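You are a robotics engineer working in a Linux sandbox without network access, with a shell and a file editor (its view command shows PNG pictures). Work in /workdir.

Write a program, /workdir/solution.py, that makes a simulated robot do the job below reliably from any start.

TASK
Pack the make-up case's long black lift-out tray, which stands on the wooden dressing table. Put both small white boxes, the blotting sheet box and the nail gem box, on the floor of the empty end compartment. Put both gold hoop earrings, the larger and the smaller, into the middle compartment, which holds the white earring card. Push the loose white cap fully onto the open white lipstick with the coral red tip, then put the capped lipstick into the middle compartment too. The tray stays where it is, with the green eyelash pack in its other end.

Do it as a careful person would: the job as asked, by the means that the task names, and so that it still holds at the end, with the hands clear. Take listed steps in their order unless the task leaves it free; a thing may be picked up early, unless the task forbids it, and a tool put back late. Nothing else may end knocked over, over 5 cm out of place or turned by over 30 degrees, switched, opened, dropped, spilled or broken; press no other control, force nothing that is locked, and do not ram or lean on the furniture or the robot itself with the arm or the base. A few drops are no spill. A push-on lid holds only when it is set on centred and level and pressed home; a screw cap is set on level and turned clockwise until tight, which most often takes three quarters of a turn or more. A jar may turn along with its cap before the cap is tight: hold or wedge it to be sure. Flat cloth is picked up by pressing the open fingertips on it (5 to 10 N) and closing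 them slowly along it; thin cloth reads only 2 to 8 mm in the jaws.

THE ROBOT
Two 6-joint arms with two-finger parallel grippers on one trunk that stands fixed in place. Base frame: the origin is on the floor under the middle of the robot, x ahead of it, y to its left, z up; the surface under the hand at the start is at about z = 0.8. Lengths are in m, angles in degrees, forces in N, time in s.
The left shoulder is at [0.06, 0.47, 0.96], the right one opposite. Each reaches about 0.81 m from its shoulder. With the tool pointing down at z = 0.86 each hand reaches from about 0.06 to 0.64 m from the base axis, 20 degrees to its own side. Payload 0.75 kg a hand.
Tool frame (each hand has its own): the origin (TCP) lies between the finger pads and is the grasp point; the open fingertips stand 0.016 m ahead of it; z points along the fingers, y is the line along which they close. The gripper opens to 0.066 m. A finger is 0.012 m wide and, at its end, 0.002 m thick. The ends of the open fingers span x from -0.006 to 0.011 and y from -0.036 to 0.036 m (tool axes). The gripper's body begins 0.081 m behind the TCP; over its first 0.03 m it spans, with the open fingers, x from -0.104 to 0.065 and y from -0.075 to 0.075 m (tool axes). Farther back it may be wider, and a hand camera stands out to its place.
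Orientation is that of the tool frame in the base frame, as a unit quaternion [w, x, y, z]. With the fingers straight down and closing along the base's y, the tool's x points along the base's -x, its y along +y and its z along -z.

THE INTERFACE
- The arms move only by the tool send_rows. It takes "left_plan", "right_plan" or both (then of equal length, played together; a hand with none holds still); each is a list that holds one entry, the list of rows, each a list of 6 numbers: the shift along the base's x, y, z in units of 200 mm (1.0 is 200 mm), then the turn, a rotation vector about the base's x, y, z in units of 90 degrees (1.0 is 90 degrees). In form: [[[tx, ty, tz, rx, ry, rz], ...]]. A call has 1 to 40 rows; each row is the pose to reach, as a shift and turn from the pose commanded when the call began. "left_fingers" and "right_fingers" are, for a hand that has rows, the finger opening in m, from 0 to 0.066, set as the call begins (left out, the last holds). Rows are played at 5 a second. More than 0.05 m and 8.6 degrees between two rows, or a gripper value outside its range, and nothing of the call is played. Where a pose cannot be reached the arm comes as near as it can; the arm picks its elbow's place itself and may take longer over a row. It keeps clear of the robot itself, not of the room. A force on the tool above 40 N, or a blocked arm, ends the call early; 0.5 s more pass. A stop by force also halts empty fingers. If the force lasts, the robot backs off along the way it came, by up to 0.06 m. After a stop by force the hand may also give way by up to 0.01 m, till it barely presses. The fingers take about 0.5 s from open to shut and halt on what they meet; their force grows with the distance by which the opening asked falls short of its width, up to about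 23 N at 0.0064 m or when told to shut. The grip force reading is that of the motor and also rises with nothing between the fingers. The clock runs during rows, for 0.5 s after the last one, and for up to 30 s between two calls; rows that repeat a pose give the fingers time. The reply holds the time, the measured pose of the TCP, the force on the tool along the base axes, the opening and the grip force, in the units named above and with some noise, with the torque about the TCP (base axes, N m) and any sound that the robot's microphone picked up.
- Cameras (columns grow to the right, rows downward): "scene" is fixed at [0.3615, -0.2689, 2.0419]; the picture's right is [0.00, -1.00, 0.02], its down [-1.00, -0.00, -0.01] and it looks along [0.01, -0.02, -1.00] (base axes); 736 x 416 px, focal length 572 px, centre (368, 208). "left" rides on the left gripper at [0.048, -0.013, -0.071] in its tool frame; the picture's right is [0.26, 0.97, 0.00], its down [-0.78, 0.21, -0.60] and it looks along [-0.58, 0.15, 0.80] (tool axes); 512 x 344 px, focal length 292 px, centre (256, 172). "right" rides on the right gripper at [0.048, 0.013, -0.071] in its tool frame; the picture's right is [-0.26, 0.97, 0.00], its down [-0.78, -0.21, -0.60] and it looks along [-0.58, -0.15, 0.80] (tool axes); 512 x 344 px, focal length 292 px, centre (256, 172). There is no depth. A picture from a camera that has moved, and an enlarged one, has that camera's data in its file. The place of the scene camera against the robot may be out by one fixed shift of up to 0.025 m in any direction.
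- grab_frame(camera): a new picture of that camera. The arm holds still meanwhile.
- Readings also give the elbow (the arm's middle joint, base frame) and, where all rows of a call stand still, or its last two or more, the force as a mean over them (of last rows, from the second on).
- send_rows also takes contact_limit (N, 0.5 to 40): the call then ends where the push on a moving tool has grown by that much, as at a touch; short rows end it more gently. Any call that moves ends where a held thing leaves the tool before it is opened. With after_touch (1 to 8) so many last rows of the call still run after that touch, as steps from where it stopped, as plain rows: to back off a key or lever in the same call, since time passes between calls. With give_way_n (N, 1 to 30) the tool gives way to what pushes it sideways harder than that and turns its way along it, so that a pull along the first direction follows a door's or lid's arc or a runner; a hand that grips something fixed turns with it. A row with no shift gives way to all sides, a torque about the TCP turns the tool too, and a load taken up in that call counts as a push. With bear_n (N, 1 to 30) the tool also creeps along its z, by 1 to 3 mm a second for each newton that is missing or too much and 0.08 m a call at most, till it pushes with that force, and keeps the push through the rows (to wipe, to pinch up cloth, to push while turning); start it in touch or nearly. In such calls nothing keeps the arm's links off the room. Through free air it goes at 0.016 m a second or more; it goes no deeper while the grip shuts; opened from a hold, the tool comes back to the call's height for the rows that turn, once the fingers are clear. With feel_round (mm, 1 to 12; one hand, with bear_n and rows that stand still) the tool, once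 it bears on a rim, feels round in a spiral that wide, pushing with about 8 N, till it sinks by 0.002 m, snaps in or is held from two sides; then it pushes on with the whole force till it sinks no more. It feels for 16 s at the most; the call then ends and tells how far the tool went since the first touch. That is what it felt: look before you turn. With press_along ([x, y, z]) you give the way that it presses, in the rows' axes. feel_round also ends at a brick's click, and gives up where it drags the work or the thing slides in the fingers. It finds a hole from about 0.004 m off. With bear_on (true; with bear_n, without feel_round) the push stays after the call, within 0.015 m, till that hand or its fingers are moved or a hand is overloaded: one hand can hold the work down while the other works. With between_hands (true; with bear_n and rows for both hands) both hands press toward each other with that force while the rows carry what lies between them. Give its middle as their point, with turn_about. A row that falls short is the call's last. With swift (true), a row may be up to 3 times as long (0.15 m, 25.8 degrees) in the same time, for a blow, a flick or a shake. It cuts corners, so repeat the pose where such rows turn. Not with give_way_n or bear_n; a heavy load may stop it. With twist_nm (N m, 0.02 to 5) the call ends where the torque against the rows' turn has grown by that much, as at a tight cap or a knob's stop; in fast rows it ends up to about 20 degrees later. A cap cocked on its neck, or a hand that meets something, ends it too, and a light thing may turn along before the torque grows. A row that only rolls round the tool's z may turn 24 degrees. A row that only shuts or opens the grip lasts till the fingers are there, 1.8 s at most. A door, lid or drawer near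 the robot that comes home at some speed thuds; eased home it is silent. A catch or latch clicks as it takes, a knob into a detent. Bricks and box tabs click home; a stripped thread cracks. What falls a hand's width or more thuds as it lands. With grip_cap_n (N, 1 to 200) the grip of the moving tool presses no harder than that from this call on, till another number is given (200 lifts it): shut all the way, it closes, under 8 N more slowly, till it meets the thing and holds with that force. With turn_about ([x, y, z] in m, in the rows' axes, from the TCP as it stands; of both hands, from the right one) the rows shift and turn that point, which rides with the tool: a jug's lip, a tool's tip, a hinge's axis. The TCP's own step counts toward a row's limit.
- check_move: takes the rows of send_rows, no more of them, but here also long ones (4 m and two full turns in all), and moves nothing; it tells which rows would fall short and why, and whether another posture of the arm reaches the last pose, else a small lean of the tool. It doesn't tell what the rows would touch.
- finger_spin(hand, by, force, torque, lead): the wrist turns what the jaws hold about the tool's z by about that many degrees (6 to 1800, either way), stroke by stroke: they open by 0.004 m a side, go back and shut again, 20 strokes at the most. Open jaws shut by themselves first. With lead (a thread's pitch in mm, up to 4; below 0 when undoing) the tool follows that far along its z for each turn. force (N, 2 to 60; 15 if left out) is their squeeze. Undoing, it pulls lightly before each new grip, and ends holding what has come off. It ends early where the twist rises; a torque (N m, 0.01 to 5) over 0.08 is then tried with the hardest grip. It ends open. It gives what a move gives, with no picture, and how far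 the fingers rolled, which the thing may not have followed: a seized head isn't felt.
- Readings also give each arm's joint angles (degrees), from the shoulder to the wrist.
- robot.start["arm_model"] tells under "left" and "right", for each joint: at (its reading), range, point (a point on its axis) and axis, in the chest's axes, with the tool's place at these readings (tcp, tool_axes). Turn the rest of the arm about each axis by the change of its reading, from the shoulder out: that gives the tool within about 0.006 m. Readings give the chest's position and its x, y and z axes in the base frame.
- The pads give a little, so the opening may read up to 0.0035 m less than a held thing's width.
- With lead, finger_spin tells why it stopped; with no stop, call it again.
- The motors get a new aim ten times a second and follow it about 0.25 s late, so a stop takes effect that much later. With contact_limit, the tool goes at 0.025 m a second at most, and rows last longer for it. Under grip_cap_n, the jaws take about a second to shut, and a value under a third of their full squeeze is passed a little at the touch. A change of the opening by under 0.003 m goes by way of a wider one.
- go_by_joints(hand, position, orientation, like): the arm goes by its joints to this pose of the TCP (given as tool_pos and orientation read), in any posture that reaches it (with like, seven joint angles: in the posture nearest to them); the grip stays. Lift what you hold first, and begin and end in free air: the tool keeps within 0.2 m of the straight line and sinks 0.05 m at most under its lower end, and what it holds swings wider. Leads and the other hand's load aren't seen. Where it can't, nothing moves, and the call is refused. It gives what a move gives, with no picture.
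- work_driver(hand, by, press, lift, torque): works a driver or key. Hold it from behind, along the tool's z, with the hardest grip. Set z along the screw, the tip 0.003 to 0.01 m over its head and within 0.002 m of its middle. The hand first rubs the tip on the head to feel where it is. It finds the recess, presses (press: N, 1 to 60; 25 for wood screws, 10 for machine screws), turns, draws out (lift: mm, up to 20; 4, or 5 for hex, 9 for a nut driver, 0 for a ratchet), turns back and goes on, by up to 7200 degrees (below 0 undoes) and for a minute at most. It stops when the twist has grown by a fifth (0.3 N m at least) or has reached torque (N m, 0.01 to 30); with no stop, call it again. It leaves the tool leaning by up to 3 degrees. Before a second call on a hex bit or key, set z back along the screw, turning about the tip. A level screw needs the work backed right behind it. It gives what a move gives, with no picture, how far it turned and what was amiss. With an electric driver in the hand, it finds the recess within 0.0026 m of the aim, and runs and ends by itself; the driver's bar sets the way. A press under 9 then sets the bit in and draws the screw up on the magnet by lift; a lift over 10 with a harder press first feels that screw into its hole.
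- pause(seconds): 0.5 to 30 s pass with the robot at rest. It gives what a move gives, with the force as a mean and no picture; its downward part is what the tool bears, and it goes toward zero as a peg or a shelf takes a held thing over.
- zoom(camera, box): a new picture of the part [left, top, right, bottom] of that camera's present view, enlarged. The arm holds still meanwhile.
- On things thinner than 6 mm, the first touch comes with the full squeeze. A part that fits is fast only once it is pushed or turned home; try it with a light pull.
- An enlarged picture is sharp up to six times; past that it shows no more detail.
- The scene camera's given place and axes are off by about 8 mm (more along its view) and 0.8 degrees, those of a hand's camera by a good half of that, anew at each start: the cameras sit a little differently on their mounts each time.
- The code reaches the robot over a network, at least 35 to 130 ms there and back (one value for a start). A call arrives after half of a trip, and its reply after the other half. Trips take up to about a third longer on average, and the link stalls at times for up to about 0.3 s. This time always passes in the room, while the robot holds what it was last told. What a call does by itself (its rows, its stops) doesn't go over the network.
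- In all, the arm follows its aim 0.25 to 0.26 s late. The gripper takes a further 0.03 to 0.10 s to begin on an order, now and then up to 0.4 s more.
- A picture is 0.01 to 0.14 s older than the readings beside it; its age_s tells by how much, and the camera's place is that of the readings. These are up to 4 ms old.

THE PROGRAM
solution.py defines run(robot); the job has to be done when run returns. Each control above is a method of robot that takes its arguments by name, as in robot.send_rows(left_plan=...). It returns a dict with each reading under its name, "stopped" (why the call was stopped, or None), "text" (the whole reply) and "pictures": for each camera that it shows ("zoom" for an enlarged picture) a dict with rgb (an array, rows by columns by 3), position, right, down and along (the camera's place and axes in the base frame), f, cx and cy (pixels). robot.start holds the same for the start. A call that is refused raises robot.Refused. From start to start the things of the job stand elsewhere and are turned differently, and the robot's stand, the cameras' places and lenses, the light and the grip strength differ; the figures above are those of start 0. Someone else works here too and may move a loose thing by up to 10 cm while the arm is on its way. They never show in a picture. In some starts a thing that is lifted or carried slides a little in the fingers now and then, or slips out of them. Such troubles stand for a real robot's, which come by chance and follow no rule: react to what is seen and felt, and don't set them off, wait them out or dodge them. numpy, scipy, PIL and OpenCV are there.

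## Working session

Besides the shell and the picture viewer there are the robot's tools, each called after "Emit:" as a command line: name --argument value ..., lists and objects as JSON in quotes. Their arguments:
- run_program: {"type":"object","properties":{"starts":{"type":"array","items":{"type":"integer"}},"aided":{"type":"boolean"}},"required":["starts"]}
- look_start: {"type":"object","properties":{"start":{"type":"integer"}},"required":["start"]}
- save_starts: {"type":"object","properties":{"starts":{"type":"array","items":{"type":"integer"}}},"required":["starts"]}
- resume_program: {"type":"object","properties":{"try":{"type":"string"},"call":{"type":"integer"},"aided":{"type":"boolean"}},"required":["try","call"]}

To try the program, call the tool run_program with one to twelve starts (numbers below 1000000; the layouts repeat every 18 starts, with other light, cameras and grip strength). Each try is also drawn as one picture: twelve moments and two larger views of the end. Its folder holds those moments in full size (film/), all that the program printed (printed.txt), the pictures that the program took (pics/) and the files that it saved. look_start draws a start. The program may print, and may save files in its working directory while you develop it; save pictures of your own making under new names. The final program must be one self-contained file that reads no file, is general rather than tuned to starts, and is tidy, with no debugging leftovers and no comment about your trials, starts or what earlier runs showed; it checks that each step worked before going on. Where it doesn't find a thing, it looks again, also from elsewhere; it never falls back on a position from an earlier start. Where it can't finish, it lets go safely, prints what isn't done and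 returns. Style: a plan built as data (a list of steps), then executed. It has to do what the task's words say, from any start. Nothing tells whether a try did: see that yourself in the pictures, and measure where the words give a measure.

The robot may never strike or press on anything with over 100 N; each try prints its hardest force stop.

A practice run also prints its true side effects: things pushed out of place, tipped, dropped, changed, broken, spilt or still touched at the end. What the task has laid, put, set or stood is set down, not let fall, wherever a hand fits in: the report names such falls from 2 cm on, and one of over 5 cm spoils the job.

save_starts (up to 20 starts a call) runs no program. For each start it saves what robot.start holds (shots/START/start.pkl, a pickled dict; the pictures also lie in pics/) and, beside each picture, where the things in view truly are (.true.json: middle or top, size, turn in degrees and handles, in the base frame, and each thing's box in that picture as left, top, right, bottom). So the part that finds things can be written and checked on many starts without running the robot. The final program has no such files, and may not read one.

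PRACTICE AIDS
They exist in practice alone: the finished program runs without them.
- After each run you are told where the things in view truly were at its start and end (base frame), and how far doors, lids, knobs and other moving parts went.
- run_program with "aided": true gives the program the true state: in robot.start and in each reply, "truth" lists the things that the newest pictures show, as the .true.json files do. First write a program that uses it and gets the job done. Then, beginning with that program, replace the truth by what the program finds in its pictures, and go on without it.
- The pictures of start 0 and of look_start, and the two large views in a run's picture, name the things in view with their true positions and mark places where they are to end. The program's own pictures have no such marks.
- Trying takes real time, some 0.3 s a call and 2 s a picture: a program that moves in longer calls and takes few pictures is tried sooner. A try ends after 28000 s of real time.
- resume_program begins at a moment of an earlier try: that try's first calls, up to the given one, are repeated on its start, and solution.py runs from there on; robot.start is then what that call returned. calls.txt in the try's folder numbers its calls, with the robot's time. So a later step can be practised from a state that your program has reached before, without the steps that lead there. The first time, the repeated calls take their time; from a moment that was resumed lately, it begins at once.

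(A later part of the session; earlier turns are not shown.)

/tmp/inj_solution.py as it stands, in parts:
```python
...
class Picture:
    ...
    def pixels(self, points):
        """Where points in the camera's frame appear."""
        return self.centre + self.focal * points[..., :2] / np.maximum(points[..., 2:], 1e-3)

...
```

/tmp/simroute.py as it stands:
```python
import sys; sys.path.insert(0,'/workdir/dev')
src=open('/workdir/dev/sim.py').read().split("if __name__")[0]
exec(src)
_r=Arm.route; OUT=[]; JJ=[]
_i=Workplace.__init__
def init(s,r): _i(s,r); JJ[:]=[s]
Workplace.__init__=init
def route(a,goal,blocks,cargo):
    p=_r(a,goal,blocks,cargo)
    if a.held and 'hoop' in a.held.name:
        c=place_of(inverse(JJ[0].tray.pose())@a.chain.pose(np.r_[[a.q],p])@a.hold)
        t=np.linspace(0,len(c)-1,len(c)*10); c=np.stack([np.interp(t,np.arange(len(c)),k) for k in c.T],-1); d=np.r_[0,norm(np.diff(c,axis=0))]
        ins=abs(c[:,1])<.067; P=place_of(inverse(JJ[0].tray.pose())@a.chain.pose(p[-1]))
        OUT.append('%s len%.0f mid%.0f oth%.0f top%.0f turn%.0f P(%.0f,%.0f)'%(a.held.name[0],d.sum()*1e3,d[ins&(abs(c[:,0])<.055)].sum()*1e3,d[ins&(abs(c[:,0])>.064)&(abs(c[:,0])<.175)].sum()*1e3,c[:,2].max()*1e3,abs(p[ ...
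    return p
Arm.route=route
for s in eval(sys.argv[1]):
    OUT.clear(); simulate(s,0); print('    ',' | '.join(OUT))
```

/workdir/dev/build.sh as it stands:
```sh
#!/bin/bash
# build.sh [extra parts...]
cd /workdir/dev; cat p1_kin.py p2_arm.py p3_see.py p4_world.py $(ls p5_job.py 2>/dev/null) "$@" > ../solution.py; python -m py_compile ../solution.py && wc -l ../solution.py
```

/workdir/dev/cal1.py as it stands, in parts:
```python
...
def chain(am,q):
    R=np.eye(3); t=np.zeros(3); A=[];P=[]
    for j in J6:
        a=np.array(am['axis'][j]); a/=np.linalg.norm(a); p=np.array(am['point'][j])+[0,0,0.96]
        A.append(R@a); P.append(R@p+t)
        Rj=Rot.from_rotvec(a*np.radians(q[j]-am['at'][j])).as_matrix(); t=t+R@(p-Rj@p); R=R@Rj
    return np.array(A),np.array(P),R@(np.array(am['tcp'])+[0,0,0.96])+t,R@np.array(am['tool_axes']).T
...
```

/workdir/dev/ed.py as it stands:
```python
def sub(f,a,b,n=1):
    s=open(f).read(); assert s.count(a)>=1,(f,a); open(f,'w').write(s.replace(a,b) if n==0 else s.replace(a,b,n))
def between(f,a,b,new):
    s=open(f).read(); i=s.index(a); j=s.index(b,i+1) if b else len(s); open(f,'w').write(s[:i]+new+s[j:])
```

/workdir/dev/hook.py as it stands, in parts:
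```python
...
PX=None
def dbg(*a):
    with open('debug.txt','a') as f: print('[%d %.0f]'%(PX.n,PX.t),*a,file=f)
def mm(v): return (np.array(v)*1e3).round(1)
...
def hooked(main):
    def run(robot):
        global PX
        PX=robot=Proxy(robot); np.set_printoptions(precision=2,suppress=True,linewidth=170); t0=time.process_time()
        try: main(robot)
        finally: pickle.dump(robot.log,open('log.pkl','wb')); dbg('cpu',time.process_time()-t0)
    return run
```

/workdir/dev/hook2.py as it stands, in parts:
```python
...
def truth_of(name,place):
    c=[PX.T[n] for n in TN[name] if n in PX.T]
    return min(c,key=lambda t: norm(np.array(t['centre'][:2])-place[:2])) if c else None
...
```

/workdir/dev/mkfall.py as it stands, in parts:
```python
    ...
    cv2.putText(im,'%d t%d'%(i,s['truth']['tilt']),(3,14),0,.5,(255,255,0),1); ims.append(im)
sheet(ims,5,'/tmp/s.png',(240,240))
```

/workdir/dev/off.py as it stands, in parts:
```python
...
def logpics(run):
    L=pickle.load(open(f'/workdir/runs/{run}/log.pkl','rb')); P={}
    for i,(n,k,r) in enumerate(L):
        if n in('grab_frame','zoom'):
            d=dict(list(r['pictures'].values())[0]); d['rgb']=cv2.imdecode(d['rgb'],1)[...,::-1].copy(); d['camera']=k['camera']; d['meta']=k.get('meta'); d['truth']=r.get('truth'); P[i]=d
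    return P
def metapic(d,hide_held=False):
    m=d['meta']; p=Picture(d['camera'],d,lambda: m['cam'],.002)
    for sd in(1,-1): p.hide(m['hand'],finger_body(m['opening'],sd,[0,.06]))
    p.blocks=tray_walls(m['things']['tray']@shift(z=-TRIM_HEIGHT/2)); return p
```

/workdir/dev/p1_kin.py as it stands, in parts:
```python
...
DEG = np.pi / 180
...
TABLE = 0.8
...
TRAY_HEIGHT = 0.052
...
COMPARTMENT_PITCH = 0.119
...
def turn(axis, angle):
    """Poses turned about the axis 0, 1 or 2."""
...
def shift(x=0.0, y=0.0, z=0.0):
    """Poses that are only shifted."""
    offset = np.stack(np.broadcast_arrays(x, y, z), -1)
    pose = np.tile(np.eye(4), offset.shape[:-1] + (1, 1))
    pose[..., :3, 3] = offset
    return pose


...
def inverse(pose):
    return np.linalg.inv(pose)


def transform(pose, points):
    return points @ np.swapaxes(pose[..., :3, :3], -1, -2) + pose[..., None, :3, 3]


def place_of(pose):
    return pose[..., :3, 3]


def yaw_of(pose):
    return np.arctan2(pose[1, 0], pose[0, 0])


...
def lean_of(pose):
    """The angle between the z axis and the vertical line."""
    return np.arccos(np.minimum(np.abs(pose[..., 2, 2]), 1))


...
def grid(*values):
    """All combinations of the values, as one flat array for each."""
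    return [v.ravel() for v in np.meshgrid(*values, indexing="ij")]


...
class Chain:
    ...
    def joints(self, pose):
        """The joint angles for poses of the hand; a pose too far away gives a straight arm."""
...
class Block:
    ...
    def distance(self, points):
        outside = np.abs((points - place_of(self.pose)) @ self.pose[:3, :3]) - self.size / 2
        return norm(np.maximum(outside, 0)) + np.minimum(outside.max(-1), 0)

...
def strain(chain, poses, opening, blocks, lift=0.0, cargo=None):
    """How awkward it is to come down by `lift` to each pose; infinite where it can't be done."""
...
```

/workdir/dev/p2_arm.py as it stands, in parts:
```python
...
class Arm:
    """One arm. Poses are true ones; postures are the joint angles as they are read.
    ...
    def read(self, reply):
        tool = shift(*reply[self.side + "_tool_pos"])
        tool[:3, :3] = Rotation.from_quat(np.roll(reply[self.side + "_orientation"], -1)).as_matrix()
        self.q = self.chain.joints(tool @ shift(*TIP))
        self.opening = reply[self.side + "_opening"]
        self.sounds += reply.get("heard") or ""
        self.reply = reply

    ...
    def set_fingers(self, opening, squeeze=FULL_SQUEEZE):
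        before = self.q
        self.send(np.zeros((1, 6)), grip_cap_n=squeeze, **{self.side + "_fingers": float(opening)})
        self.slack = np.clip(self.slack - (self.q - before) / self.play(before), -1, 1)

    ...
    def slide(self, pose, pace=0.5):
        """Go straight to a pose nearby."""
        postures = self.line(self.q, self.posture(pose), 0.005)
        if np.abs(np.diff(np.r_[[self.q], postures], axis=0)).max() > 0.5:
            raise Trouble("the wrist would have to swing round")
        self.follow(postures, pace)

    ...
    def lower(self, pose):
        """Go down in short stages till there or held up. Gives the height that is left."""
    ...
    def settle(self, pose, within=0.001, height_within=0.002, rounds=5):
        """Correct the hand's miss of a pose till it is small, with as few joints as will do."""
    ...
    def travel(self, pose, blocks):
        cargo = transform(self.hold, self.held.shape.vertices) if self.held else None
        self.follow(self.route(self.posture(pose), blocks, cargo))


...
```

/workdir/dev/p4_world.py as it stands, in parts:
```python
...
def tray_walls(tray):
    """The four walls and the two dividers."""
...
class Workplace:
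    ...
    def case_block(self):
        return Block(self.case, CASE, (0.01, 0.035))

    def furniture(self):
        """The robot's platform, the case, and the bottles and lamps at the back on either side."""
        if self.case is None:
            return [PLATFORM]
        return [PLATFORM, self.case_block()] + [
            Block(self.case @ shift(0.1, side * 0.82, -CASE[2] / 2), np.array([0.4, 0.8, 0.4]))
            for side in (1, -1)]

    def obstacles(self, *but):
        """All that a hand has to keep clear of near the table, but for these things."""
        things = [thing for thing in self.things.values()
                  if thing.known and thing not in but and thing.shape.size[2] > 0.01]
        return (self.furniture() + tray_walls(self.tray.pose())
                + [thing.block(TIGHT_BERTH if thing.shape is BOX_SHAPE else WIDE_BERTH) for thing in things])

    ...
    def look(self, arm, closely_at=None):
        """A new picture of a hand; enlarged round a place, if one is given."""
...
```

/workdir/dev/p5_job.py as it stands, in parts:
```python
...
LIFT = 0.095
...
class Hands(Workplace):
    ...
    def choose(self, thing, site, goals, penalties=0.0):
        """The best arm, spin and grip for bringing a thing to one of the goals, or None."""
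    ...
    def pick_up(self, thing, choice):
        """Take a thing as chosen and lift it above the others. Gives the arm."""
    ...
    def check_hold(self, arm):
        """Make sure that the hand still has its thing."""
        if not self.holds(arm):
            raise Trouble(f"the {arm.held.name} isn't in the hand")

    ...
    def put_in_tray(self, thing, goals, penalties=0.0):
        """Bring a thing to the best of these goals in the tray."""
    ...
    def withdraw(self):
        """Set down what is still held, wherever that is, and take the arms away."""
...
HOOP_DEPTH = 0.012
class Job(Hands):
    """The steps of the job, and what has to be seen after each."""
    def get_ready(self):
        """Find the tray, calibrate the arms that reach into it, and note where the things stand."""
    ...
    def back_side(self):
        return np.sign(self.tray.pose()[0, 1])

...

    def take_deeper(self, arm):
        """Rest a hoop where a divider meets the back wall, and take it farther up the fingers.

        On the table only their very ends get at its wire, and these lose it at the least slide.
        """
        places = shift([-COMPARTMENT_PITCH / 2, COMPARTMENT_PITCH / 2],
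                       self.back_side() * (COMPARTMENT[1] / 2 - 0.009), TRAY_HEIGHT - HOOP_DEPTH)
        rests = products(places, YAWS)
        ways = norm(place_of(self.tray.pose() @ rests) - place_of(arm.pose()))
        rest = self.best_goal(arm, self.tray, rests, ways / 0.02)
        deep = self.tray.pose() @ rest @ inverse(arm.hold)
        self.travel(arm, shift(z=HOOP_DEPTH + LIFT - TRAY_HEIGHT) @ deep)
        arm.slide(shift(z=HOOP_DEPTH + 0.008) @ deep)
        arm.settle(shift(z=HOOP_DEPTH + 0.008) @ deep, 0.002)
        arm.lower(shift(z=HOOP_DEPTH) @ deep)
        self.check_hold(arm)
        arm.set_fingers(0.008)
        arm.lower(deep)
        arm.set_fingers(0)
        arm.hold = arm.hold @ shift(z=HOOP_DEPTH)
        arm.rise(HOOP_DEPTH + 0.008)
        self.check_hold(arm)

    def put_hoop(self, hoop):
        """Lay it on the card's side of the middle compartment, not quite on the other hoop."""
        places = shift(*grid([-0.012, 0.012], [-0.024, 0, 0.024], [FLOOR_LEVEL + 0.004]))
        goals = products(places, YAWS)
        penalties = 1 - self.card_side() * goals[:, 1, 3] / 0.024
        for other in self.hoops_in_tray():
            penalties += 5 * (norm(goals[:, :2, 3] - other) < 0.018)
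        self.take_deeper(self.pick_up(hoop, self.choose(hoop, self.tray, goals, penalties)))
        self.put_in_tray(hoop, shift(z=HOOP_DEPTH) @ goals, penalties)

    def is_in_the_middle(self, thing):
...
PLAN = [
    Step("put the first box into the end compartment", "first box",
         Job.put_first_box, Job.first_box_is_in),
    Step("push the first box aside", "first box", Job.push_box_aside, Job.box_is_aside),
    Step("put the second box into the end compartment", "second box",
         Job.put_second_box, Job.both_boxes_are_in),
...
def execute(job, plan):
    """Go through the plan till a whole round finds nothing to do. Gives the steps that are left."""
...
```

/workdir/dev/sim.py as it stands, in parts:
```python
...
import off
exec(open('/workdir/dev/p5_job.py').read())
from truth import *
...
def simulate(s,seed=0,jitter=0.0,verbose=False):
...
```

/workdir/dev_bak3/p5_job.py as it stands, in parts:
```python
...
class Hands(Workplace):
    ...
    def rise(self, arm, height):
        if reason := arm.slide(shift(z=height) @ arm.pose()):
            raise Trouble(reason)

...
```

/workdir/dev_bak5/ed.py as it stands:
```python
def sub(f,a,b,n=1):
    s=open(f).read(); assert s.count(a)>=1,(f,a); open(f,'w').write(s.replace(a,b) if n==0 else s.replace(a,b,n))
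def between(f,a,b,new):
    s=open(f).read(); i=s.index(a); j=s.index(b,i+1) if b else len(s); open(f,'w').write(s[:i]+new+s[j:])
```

```bash
cd /workdir/dev; python - <<'E'
from ed import *
f='p5_job.py'
between(f,'    def take_deeper(self, arm):','    def put_hoop(self, hoop):','''    def way_to_rest(self, arm):
        """Three poses that lead a hoop behind the tray to where a divider meets the back wall."""
        tray, side = self.tray.pose(), self.back_side()
        along = np.clip((inverse(tray) @ arm.pose() @ arm.hold)[0, 3], -0.21, 0.21)
        divider, behind, yaw = grid([-COMPARTMENT_PITCH / 2, COMPARTMENT_PITCH / 2],
                                    [0.09, 0.075, 0.06], np.arange(36) * 10 * DEG)
        places = [shift(along, side * behind, LIFT), shift(divider, side * behind, LIFT),
                  shift(divider, side * 0.058, TRAY_HEIGHT - HOOP_DEPTH)]
        ways = tray @ np.array(places) @ turn(2, yaw) @ inverse(arm.hold)
        gaps = np.min([wall.distance(place_of(ways[-1])) for wall in tray_walls(tray)], 0)
        costs = (sum(strain(arm.chain, hands, 0.008, self.obstacles(arm.held)) for hands in ways)
                 + np.where(gaps < 0.013, np.inf, 0) + 50 * np.abs(divider - along) - 150 * behind
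                 + 0.4 * np.abs(arm.chain.joints(ways[0]) - arm.q).max(1))
        return ways[:, costs.argmin()] if np.isfinite(costs.min()) else None

    def take_deeper(self, arm):
        """Rest a hoop on the tray's rim and take it again, farther up the fingers.

        On the table only their very ends get at its wire, and these lose it at the least slide.
        """
        if (way := self.way_to_rest(arm)) is None:
            return 0.0
        *above, deep = way
        for pose in above:
            self.travel(arm, pose)
        arm.slide(shift(z=HOOP_DEPTH + 0.008) @ deep)
        arm.settle(shift(z=HOOP_DEPTH + 0.008) @ deep, 0.002)
        arm.lower(shift(z=HOOP_DEPTH) @ deep)
        self.check_hold(arm)
        arm.set_fingers(0.008)
        arm.lower(deep)
        arm.set_fingers(0)
        arm.hold = arm.hold @ shift(z=HOOP_DEPTH)
        arm.rise(HOOP_DEPTH + 0.008)
        self.check_hold(arm)
        return HOOP_DEPTH

''')
sub(f,'''        self.take_deeper(self.pick_up(hoop, self.choose(hoop, self.tray, goals, penalties)))
        self.put_in_tray(hoop, shift(z=HOOP_DEPTH) @ goals, penalties)
''','''        depth = self.take_deeper(self.pick_up(hoop, self.choose(hoop, self.tray, goals, penalties)))
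        self.put_in_tray(hoop, shift(z=depth) @ goals, penalties)
''')
E
sed -i "s/P(%.0f,%.0f)'%/C(%.0f,%.0f)'%/; s/abs(P\[0\])\*1e3,P\[1\]\*JJ/abs(c[-1,0])*1e3,c[-1,1]*JJ/" /tmp/simroute.py
(python /tmp/simroute.py 'range(0,9)' > /tmp/a.txt 2>&1 &  python /tmp/simroute.py 'range(9,18)' > /tmp/b.txt 2>&1; wait); cat /tmp/a.txt /tmp/b.txt | cut -c1-330
```

```text
0 0 OK t=245 cpu 10 ready r | r0 | r15 | r15 | r0 | r0
     f len284 mid0 oth0 top113 turn18 C(85,90) | f len25 mid0 oth0 top95 turn5 C(60,90) | f len113 mid106 oth0 top114 turn154 C(12,-24) | s len205 mid0 oth0 top114 turn108 C(210,75) | s len150 mid0 oth0 top95 turn24 C(60,75) | s len104 mid94 oth0 top114 turn52 C(12,-24)
1 0 OK t=263 cpu 11 ready lr | l0 | l0 | l0 | r0 | r0
     f len249 mid0 oth0 top114 turn166 C(207,60) | f len159 mid0 oth120 top114 turn14 C(59,60) | f len72 mid66 oth0 top114 turn16 C(12,24) | s len399 mid0 oth0 top114 turn96 C(210,90) | s len150 mid0 oth0 top95 turn11 C(60,90) | s len72 mid67 oth0 top114 turn52 C(12,24)
2 0 OK t=270 cpu 11 ready lr | l0 | l0 | l10 | r0 | r15
     f len249 mid0 oth0 top114 turn292 C(177,90) | f len136 mid0 oth24 top113 turn12 C(60,90) | f len75 mid70 oth0 top114 turn104 C(12,24) | s len332 mid0 oth0 top114 turn147 C(210,90) | s len150 mid0 oth0 top95 turn9 C(59,90) | s len72 mid67 oth0 top114 turn67 C(12,24)
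3 0 OK t=300 cpu 15 ready lr | l5 | l0 | l0 | r25 | r0 | While trying to put the capped lipstick into the middle compartment: the hand can't bring the lipstick to its place. | r20
     f len105 mid0 oth0 top95 turn17 C(210,60) | f len150 mid0 oth112 top95 turn18 C(60,60) | f len117 mid112 oth0 top114 turn44 C(12,-24) | s len288 mid0 oth0 top112 turn92 C(210,90) | s len150 mid0 oth0 top95 turn7 C(60,90) | s len117 mid112 oth0 top114 turn109 C(12,-24)
4 0 OK t=251 cpu 10 ready lr | l10 | l0 | l25 | r0 | r0
     f len433 mid0 oth0 top120 turn254 C(98,90) | f len38 mid0 oth0 top95 turn2 C(60,90) | f len72 mid66 oth0 top114 turn19 C(12,24) | s len539 mid46 oth116 top114 turn11 C(12,24)
5 0 OK t=245 cpu 11 ready lr | l0 | l0 | l20 | r0 | r0
     f len236 mid0 oth11 top112 turn120 C(160,60) | f len100 mid0 oth95 top95 turn3 C(60,60) | f len72 mid66 oth0 top114 turn31 C(12,24) | s len269 mid0 oth0 top114 turn124 C(210,60) | s len150 mid0 oth112 top95 turn18 C(59,60) | s len74 mid69 oth0 top114 turn101 C(12,24)
6 0 OK t=319 cpu 16 ready lr | l5 | r0 | l5 | r0 | l10 | r0 | r10
     f len100 mid0 oth0 top95 turn63 C(182,60) | f len122 mid0 oth112 top95 turn8 C(60,60) | f len118 mid113 oth0 top114 turn98 C(12,-24) | s len365 mid0 oth0 top114 turn162 C(210,90) | s len150 mid0 oth0 top95 turn11 C(59,90) | s len121 mid103 oth0 top114 turn126 C(12,-24)
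7 0 OK t=260 cpu 12 ready l | l0 | l0 | l5 | l20 | l0
     f len145 mid0 oth0 top113 turn31 C(117,90) | f len57 mid0 oth0 top95 turn7 C(59,90) | f len117 mid110 oth0 top114 turn6 C(12,-24) | s len337 mid0 oth0 top112 turn26 C(210,90) | s len245 mid0 oth0 top121 turn322 C(60,90) | s len137 mid105 oth0 top114 turn208 C(12,-24)
8 0 OK t=250 cpu 11 ready lr | l5 | l0 | l30 | r0 | r0
     f len124 mid0 oth8 top112 turn55 C(158,60) | f len98 mid0 oth93 top95 turn2 C(60,60) | f len102 mid95 oth0 top114 turn85 C(12,-0) | s len174 mid0 oth0 top114 turn137 C(210,60) | s len150 mid0 oth112 top95 turn17 C(60,60) | s len74 mid69 oth0 top114 turn101 C(12,24)
9 0 OK t=321 cpu 17 ready lr | l5 | r0 | l5 | r0 | l0 | r0 | r0
     f len157 mid0 oth0 top114 turn157 C(210,75) | f len246 mid0 oth11 top114 turn11 C(59,75) | f len133 mid96 oth0 top114 turn191 C(12,-24) | s len191 mid0 oth0 top114 turn158 C(210,75) | s len150 mid0 oth0 top95 turn13 C(59,75) | s len122 mid103 oth0 top114 turn132 C(12,-24)
10 0 OK t=256 cpu 14 ready lr | l0 | l0 | l10 | r0 | r25
     f len283 mid44 oth112 top113 turn3 C(12,24) | s len353 mid0 oth0 top114 turn168 C(210,90) | s len151 mid0 oth0 top95 turn13 C(60,90) | s len72 mid67 oth0 top114 turn69 C(12,24)
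11 0 OK t=244 cpu 12 ready lr | l0 | l0 | l20 | r0 | r0
     f len382 mid70 oth114 top112 turn50 C(12,24) | s len93 mid0 oth0 top114 turn38 C(210,90) | s len151 mid0 oth0 top95 turn13 C(60,90) | s len90 mid85 oth0 top114 turn54 C(12,24)
12 0 OK t=265 cpu 14 ready lr | l0 | l0 | l15 | r15 | r0
     f len227 mid49 oth41 top113 turn36 C(12,24) | s len394 mid0 oth0 top119 turn274 C(210,90) | s len150 mid0 oth0 top95 turn14 C(59,90) | s len74 mid68 oth0 top114 turn83 C(12,24)
13 0 OK t=262 cpu 13 ready lr | l0 | l0 | l15 | r0 | r0
     f len74 mid0 oth0 top95 turn44 C(100,75) | f len40 mid0 oth0 top95 turn5 C(60,75) | f len72 mid67 oth0 top114 turn68 C(12,24) | s len483 mid0 oth0 top114 turn107 C(210,90) | s len150 mid0 oth0 top95 turn17 C(60,90) | s len73 mid68 oth0 top114 turn86 C(12,24)
14 0 OK t=267 cpu 9 ready lr | l0 | l0 | l10 | r5 | r10
     f len301 mid0 oth0 top117 turn258 C(169,90) | f len109 mid0 oth0 top95 turn7 C(59,90) | f len158 mid115 oth0 top114 turn300 C(12,24) | s len75 mid0 oth0 top95 turn42 C(210,75) | s len150 mid0 oth0 top95 turn16 C(60,75) | s len73 mid68 oth0 top114 turn93 C(12,24)
15 0 OK t=263 cpu 9 ready lr | l5 | l0 | l25 | r5 | r0
     f len143 mid0 oth0 top95 turn53 C(81,90) | f len22 mid0 oth0 top95 turn3 C(59,90) | f len90 mid84 oth0 top114 turn50 C(12,24) | s len479 mid0 oth0 top114 turn150 C(210,90) | s len150 mid0 oth0 top95 turn6 C(59,90) | s len138 mid108 oth0 top114 turn245 C(12,24)
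16 0 OK t=307 cpu 11 ready lr | l5 | r0 | l5 | r0 | l5 | r0 | r10
     f len113 mid0 oth0 top95 turn74 C(210,90) | f len150 mid0 oth0 top95 turn9 C(60,90) | f len117 mid110 oth0 top114 turn59 C(12,-24) | s len48 mid0 oth0 top95 turn43 C(210,90) | s len150 mid0 oth0 top95 turn18 C(59,90) | s len117 mid112 oth0 top114 turn74 C(12,-24)
17 0 OK t=259 cpu 9 ready lr | l10 | l5 | l30 | r0 | r0
     f len287 mid72 oth119 top111 turn35 C(12,-0) | s len199 mid0 oth0 top114 turn120 C(210,60) | s len151 mid0 oth112 top95 turn20 C(59,60) | s len73 mid68 oth0 top114 turn92 C(12,24)
```

```bash
cd /workdir/dev; cat > /tmp/simdbg.py <<'E'
import sys; sys.path.insert(0,'/workdir/dev')
src=open('/workdir/dev/sim.py').read().split("if __name__")[0]
exec(src)
_w=Job.way_to_rest
def w(self,arm):
    tray, side = self.tray.pose(), self.back_side()
    along = np.clip((inverse(tray) @ arm.pose() @ arm.hold)[0, 3], -0.21, 0.21)
    yaw=np.arange(36)*10*DEG; O=sys.stdout.write
    O('gap to case %.0f, lean %.0f\n'%(self.case_block().distance(place_of(tray@shift(np.sign(along)*.06,side*.0715,.1)))*1e3,lean_of(arm.hold)/DEG))
    def row(t,p,bl):
        h=tray@p@turn(2,yaw)@inverse(arm.hold); c=strain(arm.chain,h,.008,bl); O('%-10s'%t+''.join('.' if np.isinf(x) else str(min(9,int(x))) for x in c)+'\n'); return h
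    for b in(.09,.06):
        row('corner%d'%(b*1e3),shift(along,side*b,LIFT),self.obstacles(arm.held)); row('side%d'%(b*1e3),shift(np.sign(along)*.0595,side*b,LIFT),self.obstacles(arm.held))
    for sg in(1,-1):
        p=shift(sg*np.sign(along)*.0595,side*.058,TRAY_HEIGHT-HOOP_DEPTH)
        row('reach',p,[]); row('case',p,self.furniture()); h=row('rest',p,self.obstacles(arm.held))
        O('gaps      '+''.join(str(int(np.clip(x/.002,0,9))) for x in np.min([wall.distance(place_of(h)) for wall in tray_walls(tray)], 0))+'\n')
    return _w(self,arm)
Job.way_to_rest=w
for s in eval(sys.argv[1]): simulate(s,0)
E
python /tmp/simdbg.py '[11,12,17,1]'
```

```text
gap to case 65, lean 20
corner90  ..43100000000013..4.................
side90    ....................................
corner60  4321000000000000011115...........223
side60    .............33.....................
reach     1000000000000012....................
case      ............4212....................
rest      ............4.......................
gaps      776542002469997531013579996420024567
reach     ....................................
case      ....................................
rest      ....................................
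gaps      776542002469997531013579996420024567
gap to case 90, lean 0
corner90  03....313......000000000000000...000
side90    .................2211221112.........
corner60  000000002..3100000000000000000...000
side60    ...............1000000000000001.....
reach     0000000000000000000000000000000...00
case      ...............0000000000000000.....
rest      ..................1....1013..4......
gaps      776542002479997531013579996410024567
reach     ....................................
case      ....................................
rest      ....................................
gaps      776542002479997531013579996410024567
11 0 OK t=244 cpu 10 ready lr | l0 | l0 | l20 | r0 | r0
gap to case 89, lean 15
corner90  ...........10000000000..0000003.....
side90    ....................................
corner60  .........0000000000000..000000002...
side60    ................10000...............
reach     ..............1000000...12..........
case      ..............1000000...12..........
rest      ..............23..1.....32..........
gaps      776542002469997531013579996420024567
reach     ....................................
case      ....................................
rest      ....................................
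gaps      776542002469997531013579996420024567
gap to case 98, lean 15
corner90  01..............1000000000000..00000
side90    ................32100000000000......
corner60  0023..34......200000000000000..00000
side60    ...............0000000000000000..13.
reach     0000000000000000000000000000000..000
case      ...............0000000000000000..12.
rest      ...............3..1....33102........
gaps      776542002469997531013579996420024567
reach     00001...............10000000000...00
case      ....................10000000000.....
rest      .......................33102........
gaps      776542002469997531013579996420024567
12 0 OK t=265 cpu 8 ready lr | l0 | l0 | l15 | r15 | r0
gap to case 53, lean 30
corner90  .............211111111.111112.......
side90    .......................3............
corner60  ............211111111..1111112......
side60    ..................532..12...........
reach     ...............211111..113..........
case      ..................421..113..........
rest      ..................4......6..........
gaps      776542002469997531013579996420024567
reach     ....................................
case      ....................................
rest      ....................................
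gaps      776542002469997531013579996420024567
gap to case 56, lean 0
corner90  ....................................
side90    ....................................
corner60  ................011100110000..3.....
side60    ................332233222...........
reach     00000000000000000000000000000...0000
case      ................3222222123..........
rest      ..................2....123..........
gaps      776542002469997531013579996420024567
reach     0000000000000000000000000000000...00
case      ..............33332233222...........
rest      ..................2....22...........
gaps      776542002469997531013579996420024567
17 0 OK t=259 cpu 8 ready lr | l10 | l5 | l30 | r0 | r0
gap to case 67, lean 0
corner90  .....100000000000000000...02....413.
side90    ....................................
corner60  ....3000000000000000000...0001222000
side60    ..............11110001...0123.......
reach     0000000000000000000000...00000000000
case      ..............10000000...0123.......
rest      ..................1......13.........
gaps      776542002469997531013579996420024567
reach     .........1000000001.................
case      ...............1001.................
rest      ..................2.................
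gaps      776542002469997531013579996420024567
gap to case 86, lean 0
corner90  ...............2000000000000000..321
side90    .................332232212..........
corner60  13232103.....100000000000000000...00
side60    ...............10000000000000112....
reach     00000000000000000000000000000000...0
case      ...............00000000000000011....
rest      ..................1....1013.........
gaps      776542002469997531013579996420024567
reach     ....................................
case      ....................................
rest      ....................................
gaps      776542002469997531013579996420024567
1 0 OK t=263 cpu 10 ready lr | l0 | l0 | l0 | r0 | r0
```

```bash
cd /workdir/dev; cat > /tmp/div.py <<'E'
import sys; sys.path.insert(0,'/workdir/dev')
from off import *
P=logpics('028_start34'); ims=[]
for n in (290,341,233,258):
    d=P[n]; m=d['meta']; p=metapic(d); T=m['things']['tray']
    # rectify the divider's vertical plane
    for x in(-.0595,.0595):
        Y,Z=np.meshgrid(np.linspace(-.08,.08,640),np.linspace(.065,-.005,280)); pts=transform(T,np.c_[np.full(Y.size,x),Y.ravel(),Z.ravel()])
        u=p.pixels(transform(inverse(m['cam']),pts)).reshape(280,640,2).astype('f4')
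        im=cv2.remap(d['rgb'][...,::-1].copy(),u,None,cv2.INTER_CUBIC); im=(255*(im/255.)**.5).astype('u1')
        for z in(.052,.047,.042,.003): r=int((.065-z)*4000); im[r,::12]=(0,255,0); cv2.putText(im,'%d'%(z*1e3),(0,r),0,.4,(0,255,255),1)
        cv2.putText(im,'%d x%.0f cam %s'%(n,x*1e3,(place_of(inverse(T)@m['cam'])*1e3).round()),(100,270),0,.5,(0,255,255),1); ims.append(im)
cv2.imwrite('/tmp/s.png',np.vstack([np.hstack(ims[i:i+2]) for i in range(0,8,2)]))
E
python /tmp/div.py
```

```text
(no output)
```

View /tmp/s.png

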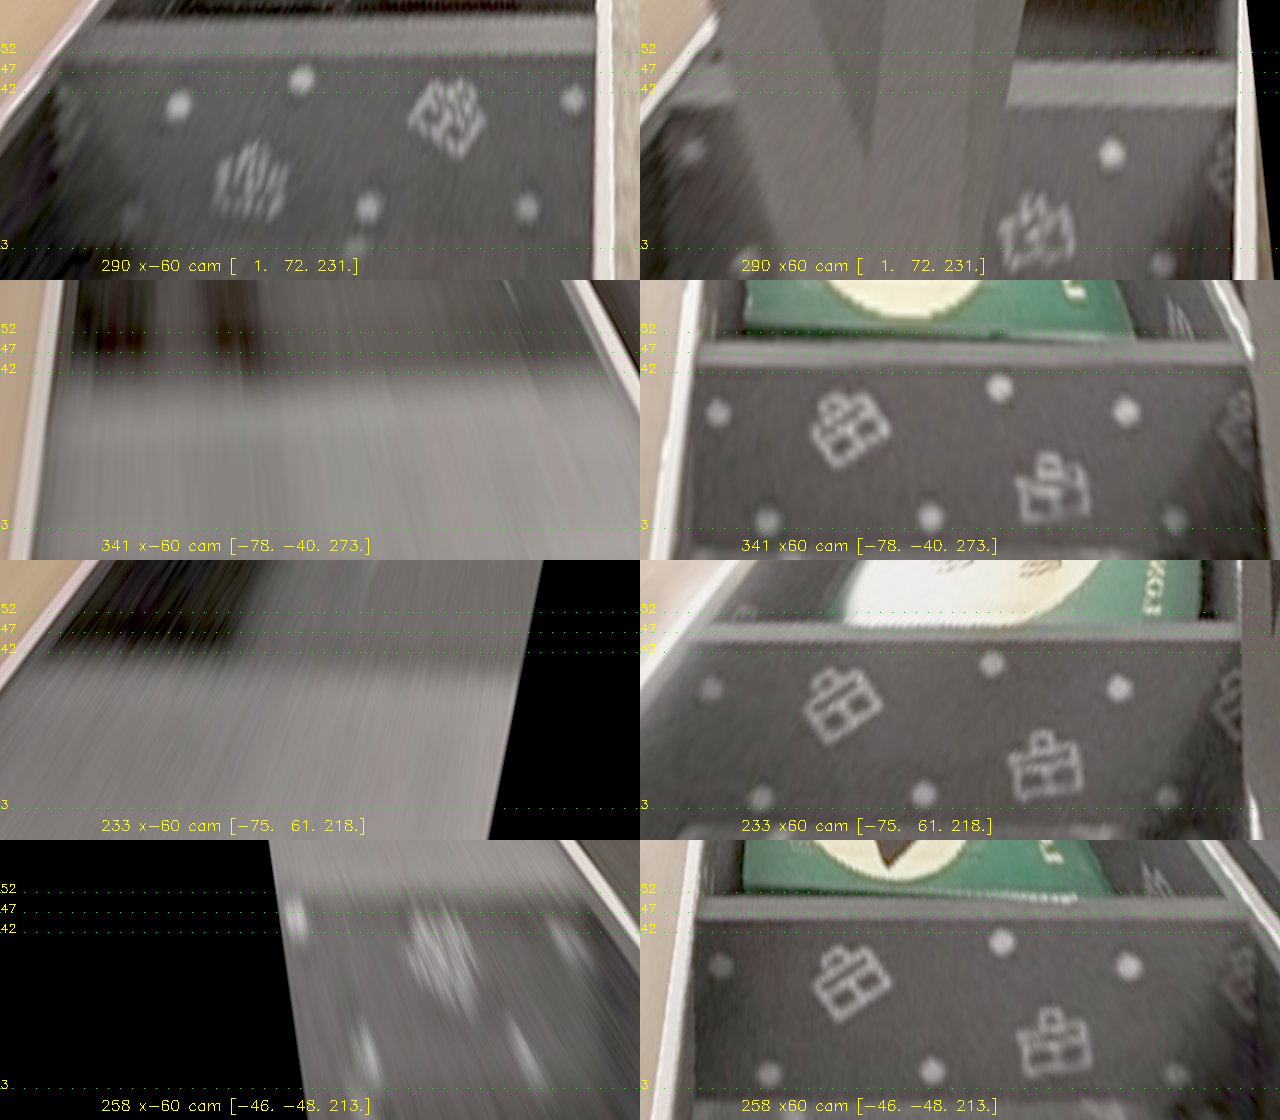

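```bash
cd /workdir/dev; python - <<'E'
from ed import *
f='p5_job.py'
sub(f,'''        divider, behind, yaw = grid([-COMPARTMENT_PITCH / 2, COMPARTMENT_PITCH / 2],
                                    [0.09, 0.075, 0.06], np.arange(36) * 10 * DEG)
''','''        end, aside, behind, yaw = grid([-1, 1], [-0.008, 0, 0.008], [0.09, 0.075, 0.06],
                                       np.arange(36) * 10 * DEG)
        divider = end * COMPARTMENT_PITCH / 2 + aside
''')
sub(f,'''+ np.where(gaps < 0.013, np.inf, 0) + 50 * np.abs(divider - along) - 150 * behind
''','''+ np.where(gaps < 0.011, np.inf, 0) + 50 * np.abs(divider - along) - 150 * behind + 150 * np.abs(aside)
''')
E
(python /tmp/simroute.py 'range(0,9)' > /tmp/a.txt 2>&1 &  python /tmp/simroute.py 'range(9,18)' > /tmp/b.txt 2>&1; wait); cat /tmp/a.txt /tmp/b.txt | sed -E 's/ top[0-9]+//g; s/mid0 //g; s/oth0 //g' | cut -c1-330
cat > x_deep.py <<'E'

def ring_truth(job,arm,tag):
    t=truth_of(arm.held.name,place_of(arm.pose())); tr=PX.T['lift-out tray']; T=shift(*tr['centre'][:2],TABLE)@turn(2,yaw_of(job.tray.pose()))
    dbg('   RING',tag,'in tray',mm(transform(inverse(T),np.array([t['centre']]))[0]),'tilt',t['tilt'],'tips',mm(place_of(inverse(job.tray.pose())@arm.pose())),'open',arm.opening)
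JOB=[]
_sf2=Arm.set_fingers
def sf2(a,*x):
    if a.held and 'hoop' in a.held.name: ring_truth(JOB[0],a,'before')
    _sf2(a,*x)
    if a.held and 'hoop' in a.held.name:
        ring_truth(JOB[0],a,'fingers %s'%(x,)); JOB[0].look(a,place_of(a.pose()))
Arm.set_fingers=sf2
def experiment(robot):
    job=Job(robot); JOB[:]=[job]; job.get_ready(); execute(job,PLAN[3:5]); job.withdraw()
run=hooked(experiment)
E
./build.sh hook.py hook2.py x_deep.py
```

```text
0 0 OK t=251 cpu 11 ready r | r0 | r15 | r15 | r0 | r0
     f len284 turn18 C(85,90) | f len25 turn5 C(60,90) | f len113 mid106 turn154 C(12,-24) | s len363 turn204 C(210,90) | s len142 turn22 C(68,90) | s len110 mid89 oth5 turn151 C(12,-24)
1 0 OK t=252 cpu 9 ready lr | l0 | l0 | l0 | r5 | r0
     f len101 turn69 C(207,60) | f len152 oth118 turn15 C(67,60) | f len96 mid82 oth3 turn20 C(12,24) | s len367 turn77 C(210,75) | s len142 turn12 C(68,75) | s len96 mid82 oth4 turn19 C(12,24)
2 0 OK t=269 cpu 9 ready lr | l0 | l0 | l10 | r0 | r15
     f len238 turn269 C(177,90) | f len362 turn10 C(68,90) | f len79 mid63 oth4 turn83 C(12,24) | s len332 turn147 C(210,90) | s len150 turn9 C(59,90) | s len72 mid67 turn67 C(12,24)
3 0 OK t=301 cpu 11 ready lr | l5 | l0 | l0 | r25 | r0 | While trying to put the capped lipstick into the middle compartment: the hand can't bring the lipstick to its place. | r20
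     f len90 turn27 C(210,75) | f len176 oth78 turn17 C(67,75) | f len122 mid106 oth3 turn54 C(12,-24) | s len288 turn92 C(210,90) | s len150 turn7 C(60,90) | s len117 mid112 turn109 C(12,-24)
4 0 OK t=243 cpu 7 ready lr | l10 | l0 | l25 | r0 | r0
     f len238 turn29 C(98,90) | f len30 turn4 C(67,90) | f len96 mid82 oth3 turn39 C(12,24) | s len562 mid71 oth117 turn24 C(12,24)
5 0 OK t=243 cpu 7 ready lr | l0 | l0 | l20 | r0 | r0
     f len67 oth8 turn15 C(160,60) | f len92 oth92 turn11 C(67,60) | f len78 mid62 oth4 turn68 C(12,24) | s len269 turn124 C(210,60) | s len150 oth112 turn18 C(59,60) | s len74 mid69 turn101 C(12,24)
6 0 OK t=315 cpu 9 ready lr | l5 | r0 | l5 | r0 | l10 | r0 | r10
     f len85 turn72 C(182,75) | f len123 oth37 turn7 C(67,75) | f len124 mid109 oth4 turn108 C(12,-24) | s len269 turn94 C(210,90) | s len142 turn13 C(67,90) | s len123 mid108 oth3 turn102 C(12,-24)
7 0 OK t=260 cpu 7 ready l | l0 | l0 | l5 | l20 | l0
     f len145 turn31 C(117,90) | f len57 turn7 C(59,90) | f len117 mid110 turn6 C(12,-24) | s len337 turn26 C(210,90) | s len242 turn325 C(68,90) | s len141 mid95 oth7 turn211 C(12,-24)
8 0 OK t=250 cpu 7 ready lr | l5 | l0 | l30 | r0 | r0
     f len229 turn75 C(158,75) | f len90 turn14 C(68,75) | f len107 mid91 oth3 turn36 C(12,-0) | s len174 turn137 C(210,60) | s len150 oth112 turn17 C(60,60) | s len74 mid69 turn101 C(12,24)
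9 0 OK t=310 cpu 14 ready lr | l5 | r0 | l5 | r0 | l0 | r0 | r0
     f len39 turn88 C(210,90) | f len142 turn12 C(68,90) | f len122 mid106 oth3 turn56 C(12,-24) | s len140 turn97 C(210,90) | s len142 turn15 C(67,90) | s len124 mid108 oth3 turn96 C(12,-24)
10 0 OK t=264 cpu 12 ready lr | l0 | l0 | l10 | r0 | r25
     f len83 turn13 C(210,60) | f len204 mid5 oth119 turn17 C(52,60) | f len67 mid67 turn11 C(12,24) | s len353 turn168 C(210,90) | s len151 turn13 C(60,90) | s len72 mid67 turn69 C(12,24)
11 0 OK t=253 cpu 10 ready lr | l0 | l0 | l20 | r0 | r0
     f len273 turn79 C(197,60) | f len130 oth108 turn6 C(68,60) | f len96 mid83 oth3 turn37 C(12,24) | s len93 turn38 C(210,90) | s len151 turn13 C(60,90) | s len90 mid85 turn54 C(12,24)
12 0 OK t=273 cpu 7 ready lr | l0 | l0 | l15 | r15 | r0
     f len88 oth8 turn22 C(173,60) | f len105 oth105 turn12 C(67,60) | f len78 mid61 oth4 turn47 C(12,24) | s len394 turn274 C(210,90) | s len150 turn14 C(59,90) | s len74 mid68 turn83 C(12,24)
13 0 OK t=262 cpu 7 ready lr | l0 | l0 | l15 | r0 | r0
     f len59 turn34 C(100,90) | f len32 turn4 C(68,90) | f len78 mid62 oth4 turn59 C(12,24) | s len483 turn107 C(210,90) | s len150 turn17 C(59,90) | s len73 mid68 turn86 C(12,24)
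14 0 OK t=250 cpu 7 ready lr | l0 | l0 | l10 | r5 | r10
     f len81 turn1 C(169,75) | f len102 turn10 C(68,75) | f len77 mid62 oth4 turn41 C(12,24) | s len75 turn31 C(210,75) | s len142 turn16 C(68,75) | s len78 mid63 oth4 turn83 C(12,24)
15 0 OK t=251 cpu 8 ready lr | l5 | l0 | l25 | r5 | r0
     f len143 turn45 C(81,90) | f len14 turn2 C(68,90) | f len96 mid82 oth3 turn43 C(12,24) | s len354 turn89 C(210,90) | s len142 turn11 C(67,90) | s len96 mid81 oth3 turn3 C(12,24)
16 0 OK t=307 cpu 9 ready lr | l5 | r0 | l5 | r0 | l5 | r0 | r10
     f len113 turn74 C(210,90) | f len150 turn9 C(60,90) | f len117 mid110 turn59 C(12,-24) | s len48 turn54 C(210,90) | s len142 turn17 C(68,90) | s len123 mid107 oth4 turn84 C(12,-24)
17 0 OK t=288 cpu 8 ready lr | l10 | l5 | l30 | r0 | r0
     f len715 oth139 turn272 C(168,75) | f len116 turn3 C(51,75) | f len240 mid240 turn300 C(12,-0) | s len199 turn120 C(210,60) | s len151 oth112 turn20 C(60,60) | s len73 mid68 turn92 C(12,24)
1974 ../solution.py
```

Emit:
run_program --starts '[34,22]' --aided true

```text
start 34: the program ran to its end; ended at 252 s after 165 calls; force stops 1, the hardest at 40 N; side effects: none; picture: runs/029_start34/film.png
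truly, at the start (base frame, m): blotting sheet box middle [0.347, 0.307, 0.811], turned -38.0 degrees; lift-out tray card compartment top [0.275, -0.186, 0.803], turned 91.0 degrees; nail gem box middle [0.36, 0.175, 0.811], turned -76.0 degrees; hoop earring middle [0.345, -0.318, 0.802], turned -78.0 degrees; lift-out tray jewellery compartment top [0.273, -0.067, 0.803], turned 91.0 degrees; hoop earring middle [0.452, 0.209, 0.802], turned 162.0 degrees; lipstick middle [0.401, -0.244, 0.833], turned 24.0 degrees; false eyelash pack middle [0.271, 0.052, 0.812], turned 93.0 degrees; lipstick cap middle [0.27, -0.3, 0.823], turned -90.0 degrees; make-up case left latch middle [0.532, -0.134, 1.267], turned to -0.0 degrees (shut 0.0, open 120.0); lift-out tray middle [0.273, -0.067, 0.826], turned 91.0 degrees; earring card middle [0.245, -0.068, 0.803], turned 105.0 degrees; make-up case plain lid middle [0.672, -0.229, 1.139], turned to -0.0 degrees (shut 0.0, open 92.0); make-up case handle lid middle [0.672, -0.032, 1.14], turned to -0.0 degrees (shut 0.0, open 92.0); bronzer compact lid middle [0.54, 0.2, 0.813], turned to -0.0 degrees (shut 0.0, open 120.0); bronzer compact middle [0.54, 0.2, 0.804], turned -90.0 degrees
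truly, at the end (base frame, m): blotting sheet box middle [0.347, 0.307, 0.811], turned -38.0 degrees; lift-out tray card compartment top [0.275, -0.186, 0.803], turned 91.0 degrees; nail gem box middle [0.36, 0.175, 0.811], turned -76.0 degrees; hoop earring middle [0.249, -0.057, 0.805], turned -114.0 degrees; lift-out tray jewellery compartment top [0.273, -0.067, 0.803], turned 91.0 degrees; hoop earring middle [0.247, -0.08, 0.808], turned 165.0 degrees; lipstick middle [0.401, -0.244, 0.833], turned 24.0 degrees; lipstick cap middle [0.27, -0.3, 0.823], turned -90.0 degrees; earring card middle [0.245, -0.067, 0.803], turned 105.0 degrees; lift-out tray middle [0.273, -0.067, 0.826], turned 91.0 degrees; false eyelash pack middle [0.271, 0.052, 0.812], turned 93.0 degrees
truly, parts that move: make-up case left latch turns from 0 (shut) to 120 (open) degrees: -0 at the start, -0 to -0 on the way, -0 at the end; make-up case plain lid turns from 0 (shut) to 92 (open) degrees: -0 at the start, -0 to -0 on the way, -0 at the end; make-up case handle lid turns from 0 (shut) to 92 (open) degrees: -0 at the start, -0 to -0 on the way, -0 at the end; bronzer compact lid turns from 0 (shut) to 120 (open) degrees: -0 at the start, -0 to -0 on the way, -0 at the end; make-up case handle turns from 0 (shut) to 88 (open) degrees: 0 at the start, 0 to 0 on the way, 0 at the end
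While trying to put the first hoop into the middle compartment: the fingers missed the first hoop.

start 22: the program ran to its end; ended at 257 s after 158 calls; force stops 0; side effects: none; picture: runs/029_start22/film.png
truly, at the start (base frame, m): blotting sheet box middle [0.255, 0.349, 0.811], turned 119.0 degrees; lift-out tray card compartment top [0.345, 0.058, 0.803], turned -82.0 degrees; nail gem box middle [0.341, 0.223, 0.811], turned 12.0 degrees; hoop earring middle [0.466, -0.424, 0.802], turned 179.0 degrees; lift-out tray jewellery compartment top [0.362, -0.06, 0.803], turned -82.0 degrees; hoop earring middle [0.579, 0.069, 0.802], turned -163.0 degrees; lipstick middle [0.231, -0.251, 0.833], turned 147.0 degrees; make-up case left latch middle [0.532, -0.134, 1.267], turned to -0.0 degrees (shut 0.0, open 120.0); false eyelash pack middle [0.379, -0.178, 0.812], turned -80.0 degrees; lipstick cap middle [0.27, -0.3, 0.823], turned -90.0 degrees; lift-out tray middle [0.362, -0.06, 0.826], turned -82.0 degrees; earring card middle [0.39, -0.056, 0.803], turned -68.0 degrees; make-up case upper plain-side tray middle [0.672, -0.193, 1.045], slid to 0.0 (shut 0.0, open 0.115); make-up case plain lid middle [0.672, -0.229, 1.139], turned to -0.0 degrees (shut 0.0, open 92.0); bronzer compact lid middle [0.54, 0.2, 0.813], turned to -0.0 degrees (shut 0.0, open 120.0); bronzer compact middle [0.54, 0.2, 0.804], turned -90.0 degrees
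truly, at the end (base frame, m): blotting sheet box middle [0.255, 0.349, 0.811], turned 119.0 degrees; lift-out tray card compartment top [0.345, 0.058, 0.803], turned -82.0 degrees; nail gem box middle [0.341, 0.223, 0.811], turned 12.0 degrees; hoop earring middle [0.394, -0.036, 0.805], turned -90.0 degrees; lift-out tray jewellery compartment top [0.362, -0.06, 0.803], turned -82.0 degrees; hoop earring middle [0.387, -0.067, 0.808], turned -117.0 degrees; lipstick middle [0.231, -0.251, 0.833], turned 147.0 degrees; lipstick cap middle [0.27, -0.3, 0.823], turned -90.0 degrees; false eyelash pack middle [0.379, -0.178, 0.812], turned -80.0 degrees; lift-out tray middle [0.362, -0.06, 0.826], turned -82.0 degrees; earring card middle [0.39, -0.056, 0.803], turned -68.0 degrees
truly, parts that move: make-up case left latch turns from 0 (shut) to 120 (open) degrees: -0 at the start, -0 to -0 on the way, -0 at the end; make-up case upper plain-side tray slides from 0 (shut) to 115 (open) mm: 0 at the start, 0 to 0 on the way, 0 at the end; make-up case plain lid turns from 0 (shut) to 92 (open) degrees: -0 at the start, -0 to -0 on the way, -0 at the end; bronzer compact lid turns from 0 (shut) to 120 (open) degrees: -0 at the start, -0 to -0 on the way, -0 at the end; make-up case handle lid turns from 0 (shut) to 92 (open) degrees: -0 at the start, -0 to -0 on the way, -0 at the end; straightener arm turns from 0 (shut) to 7 (open) degrees: -0 at the start, -0 to -0 on the way, -0 at the end
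While trying to put the second hoop into the middle compartment: the second hoop isn't seen where it was.
```

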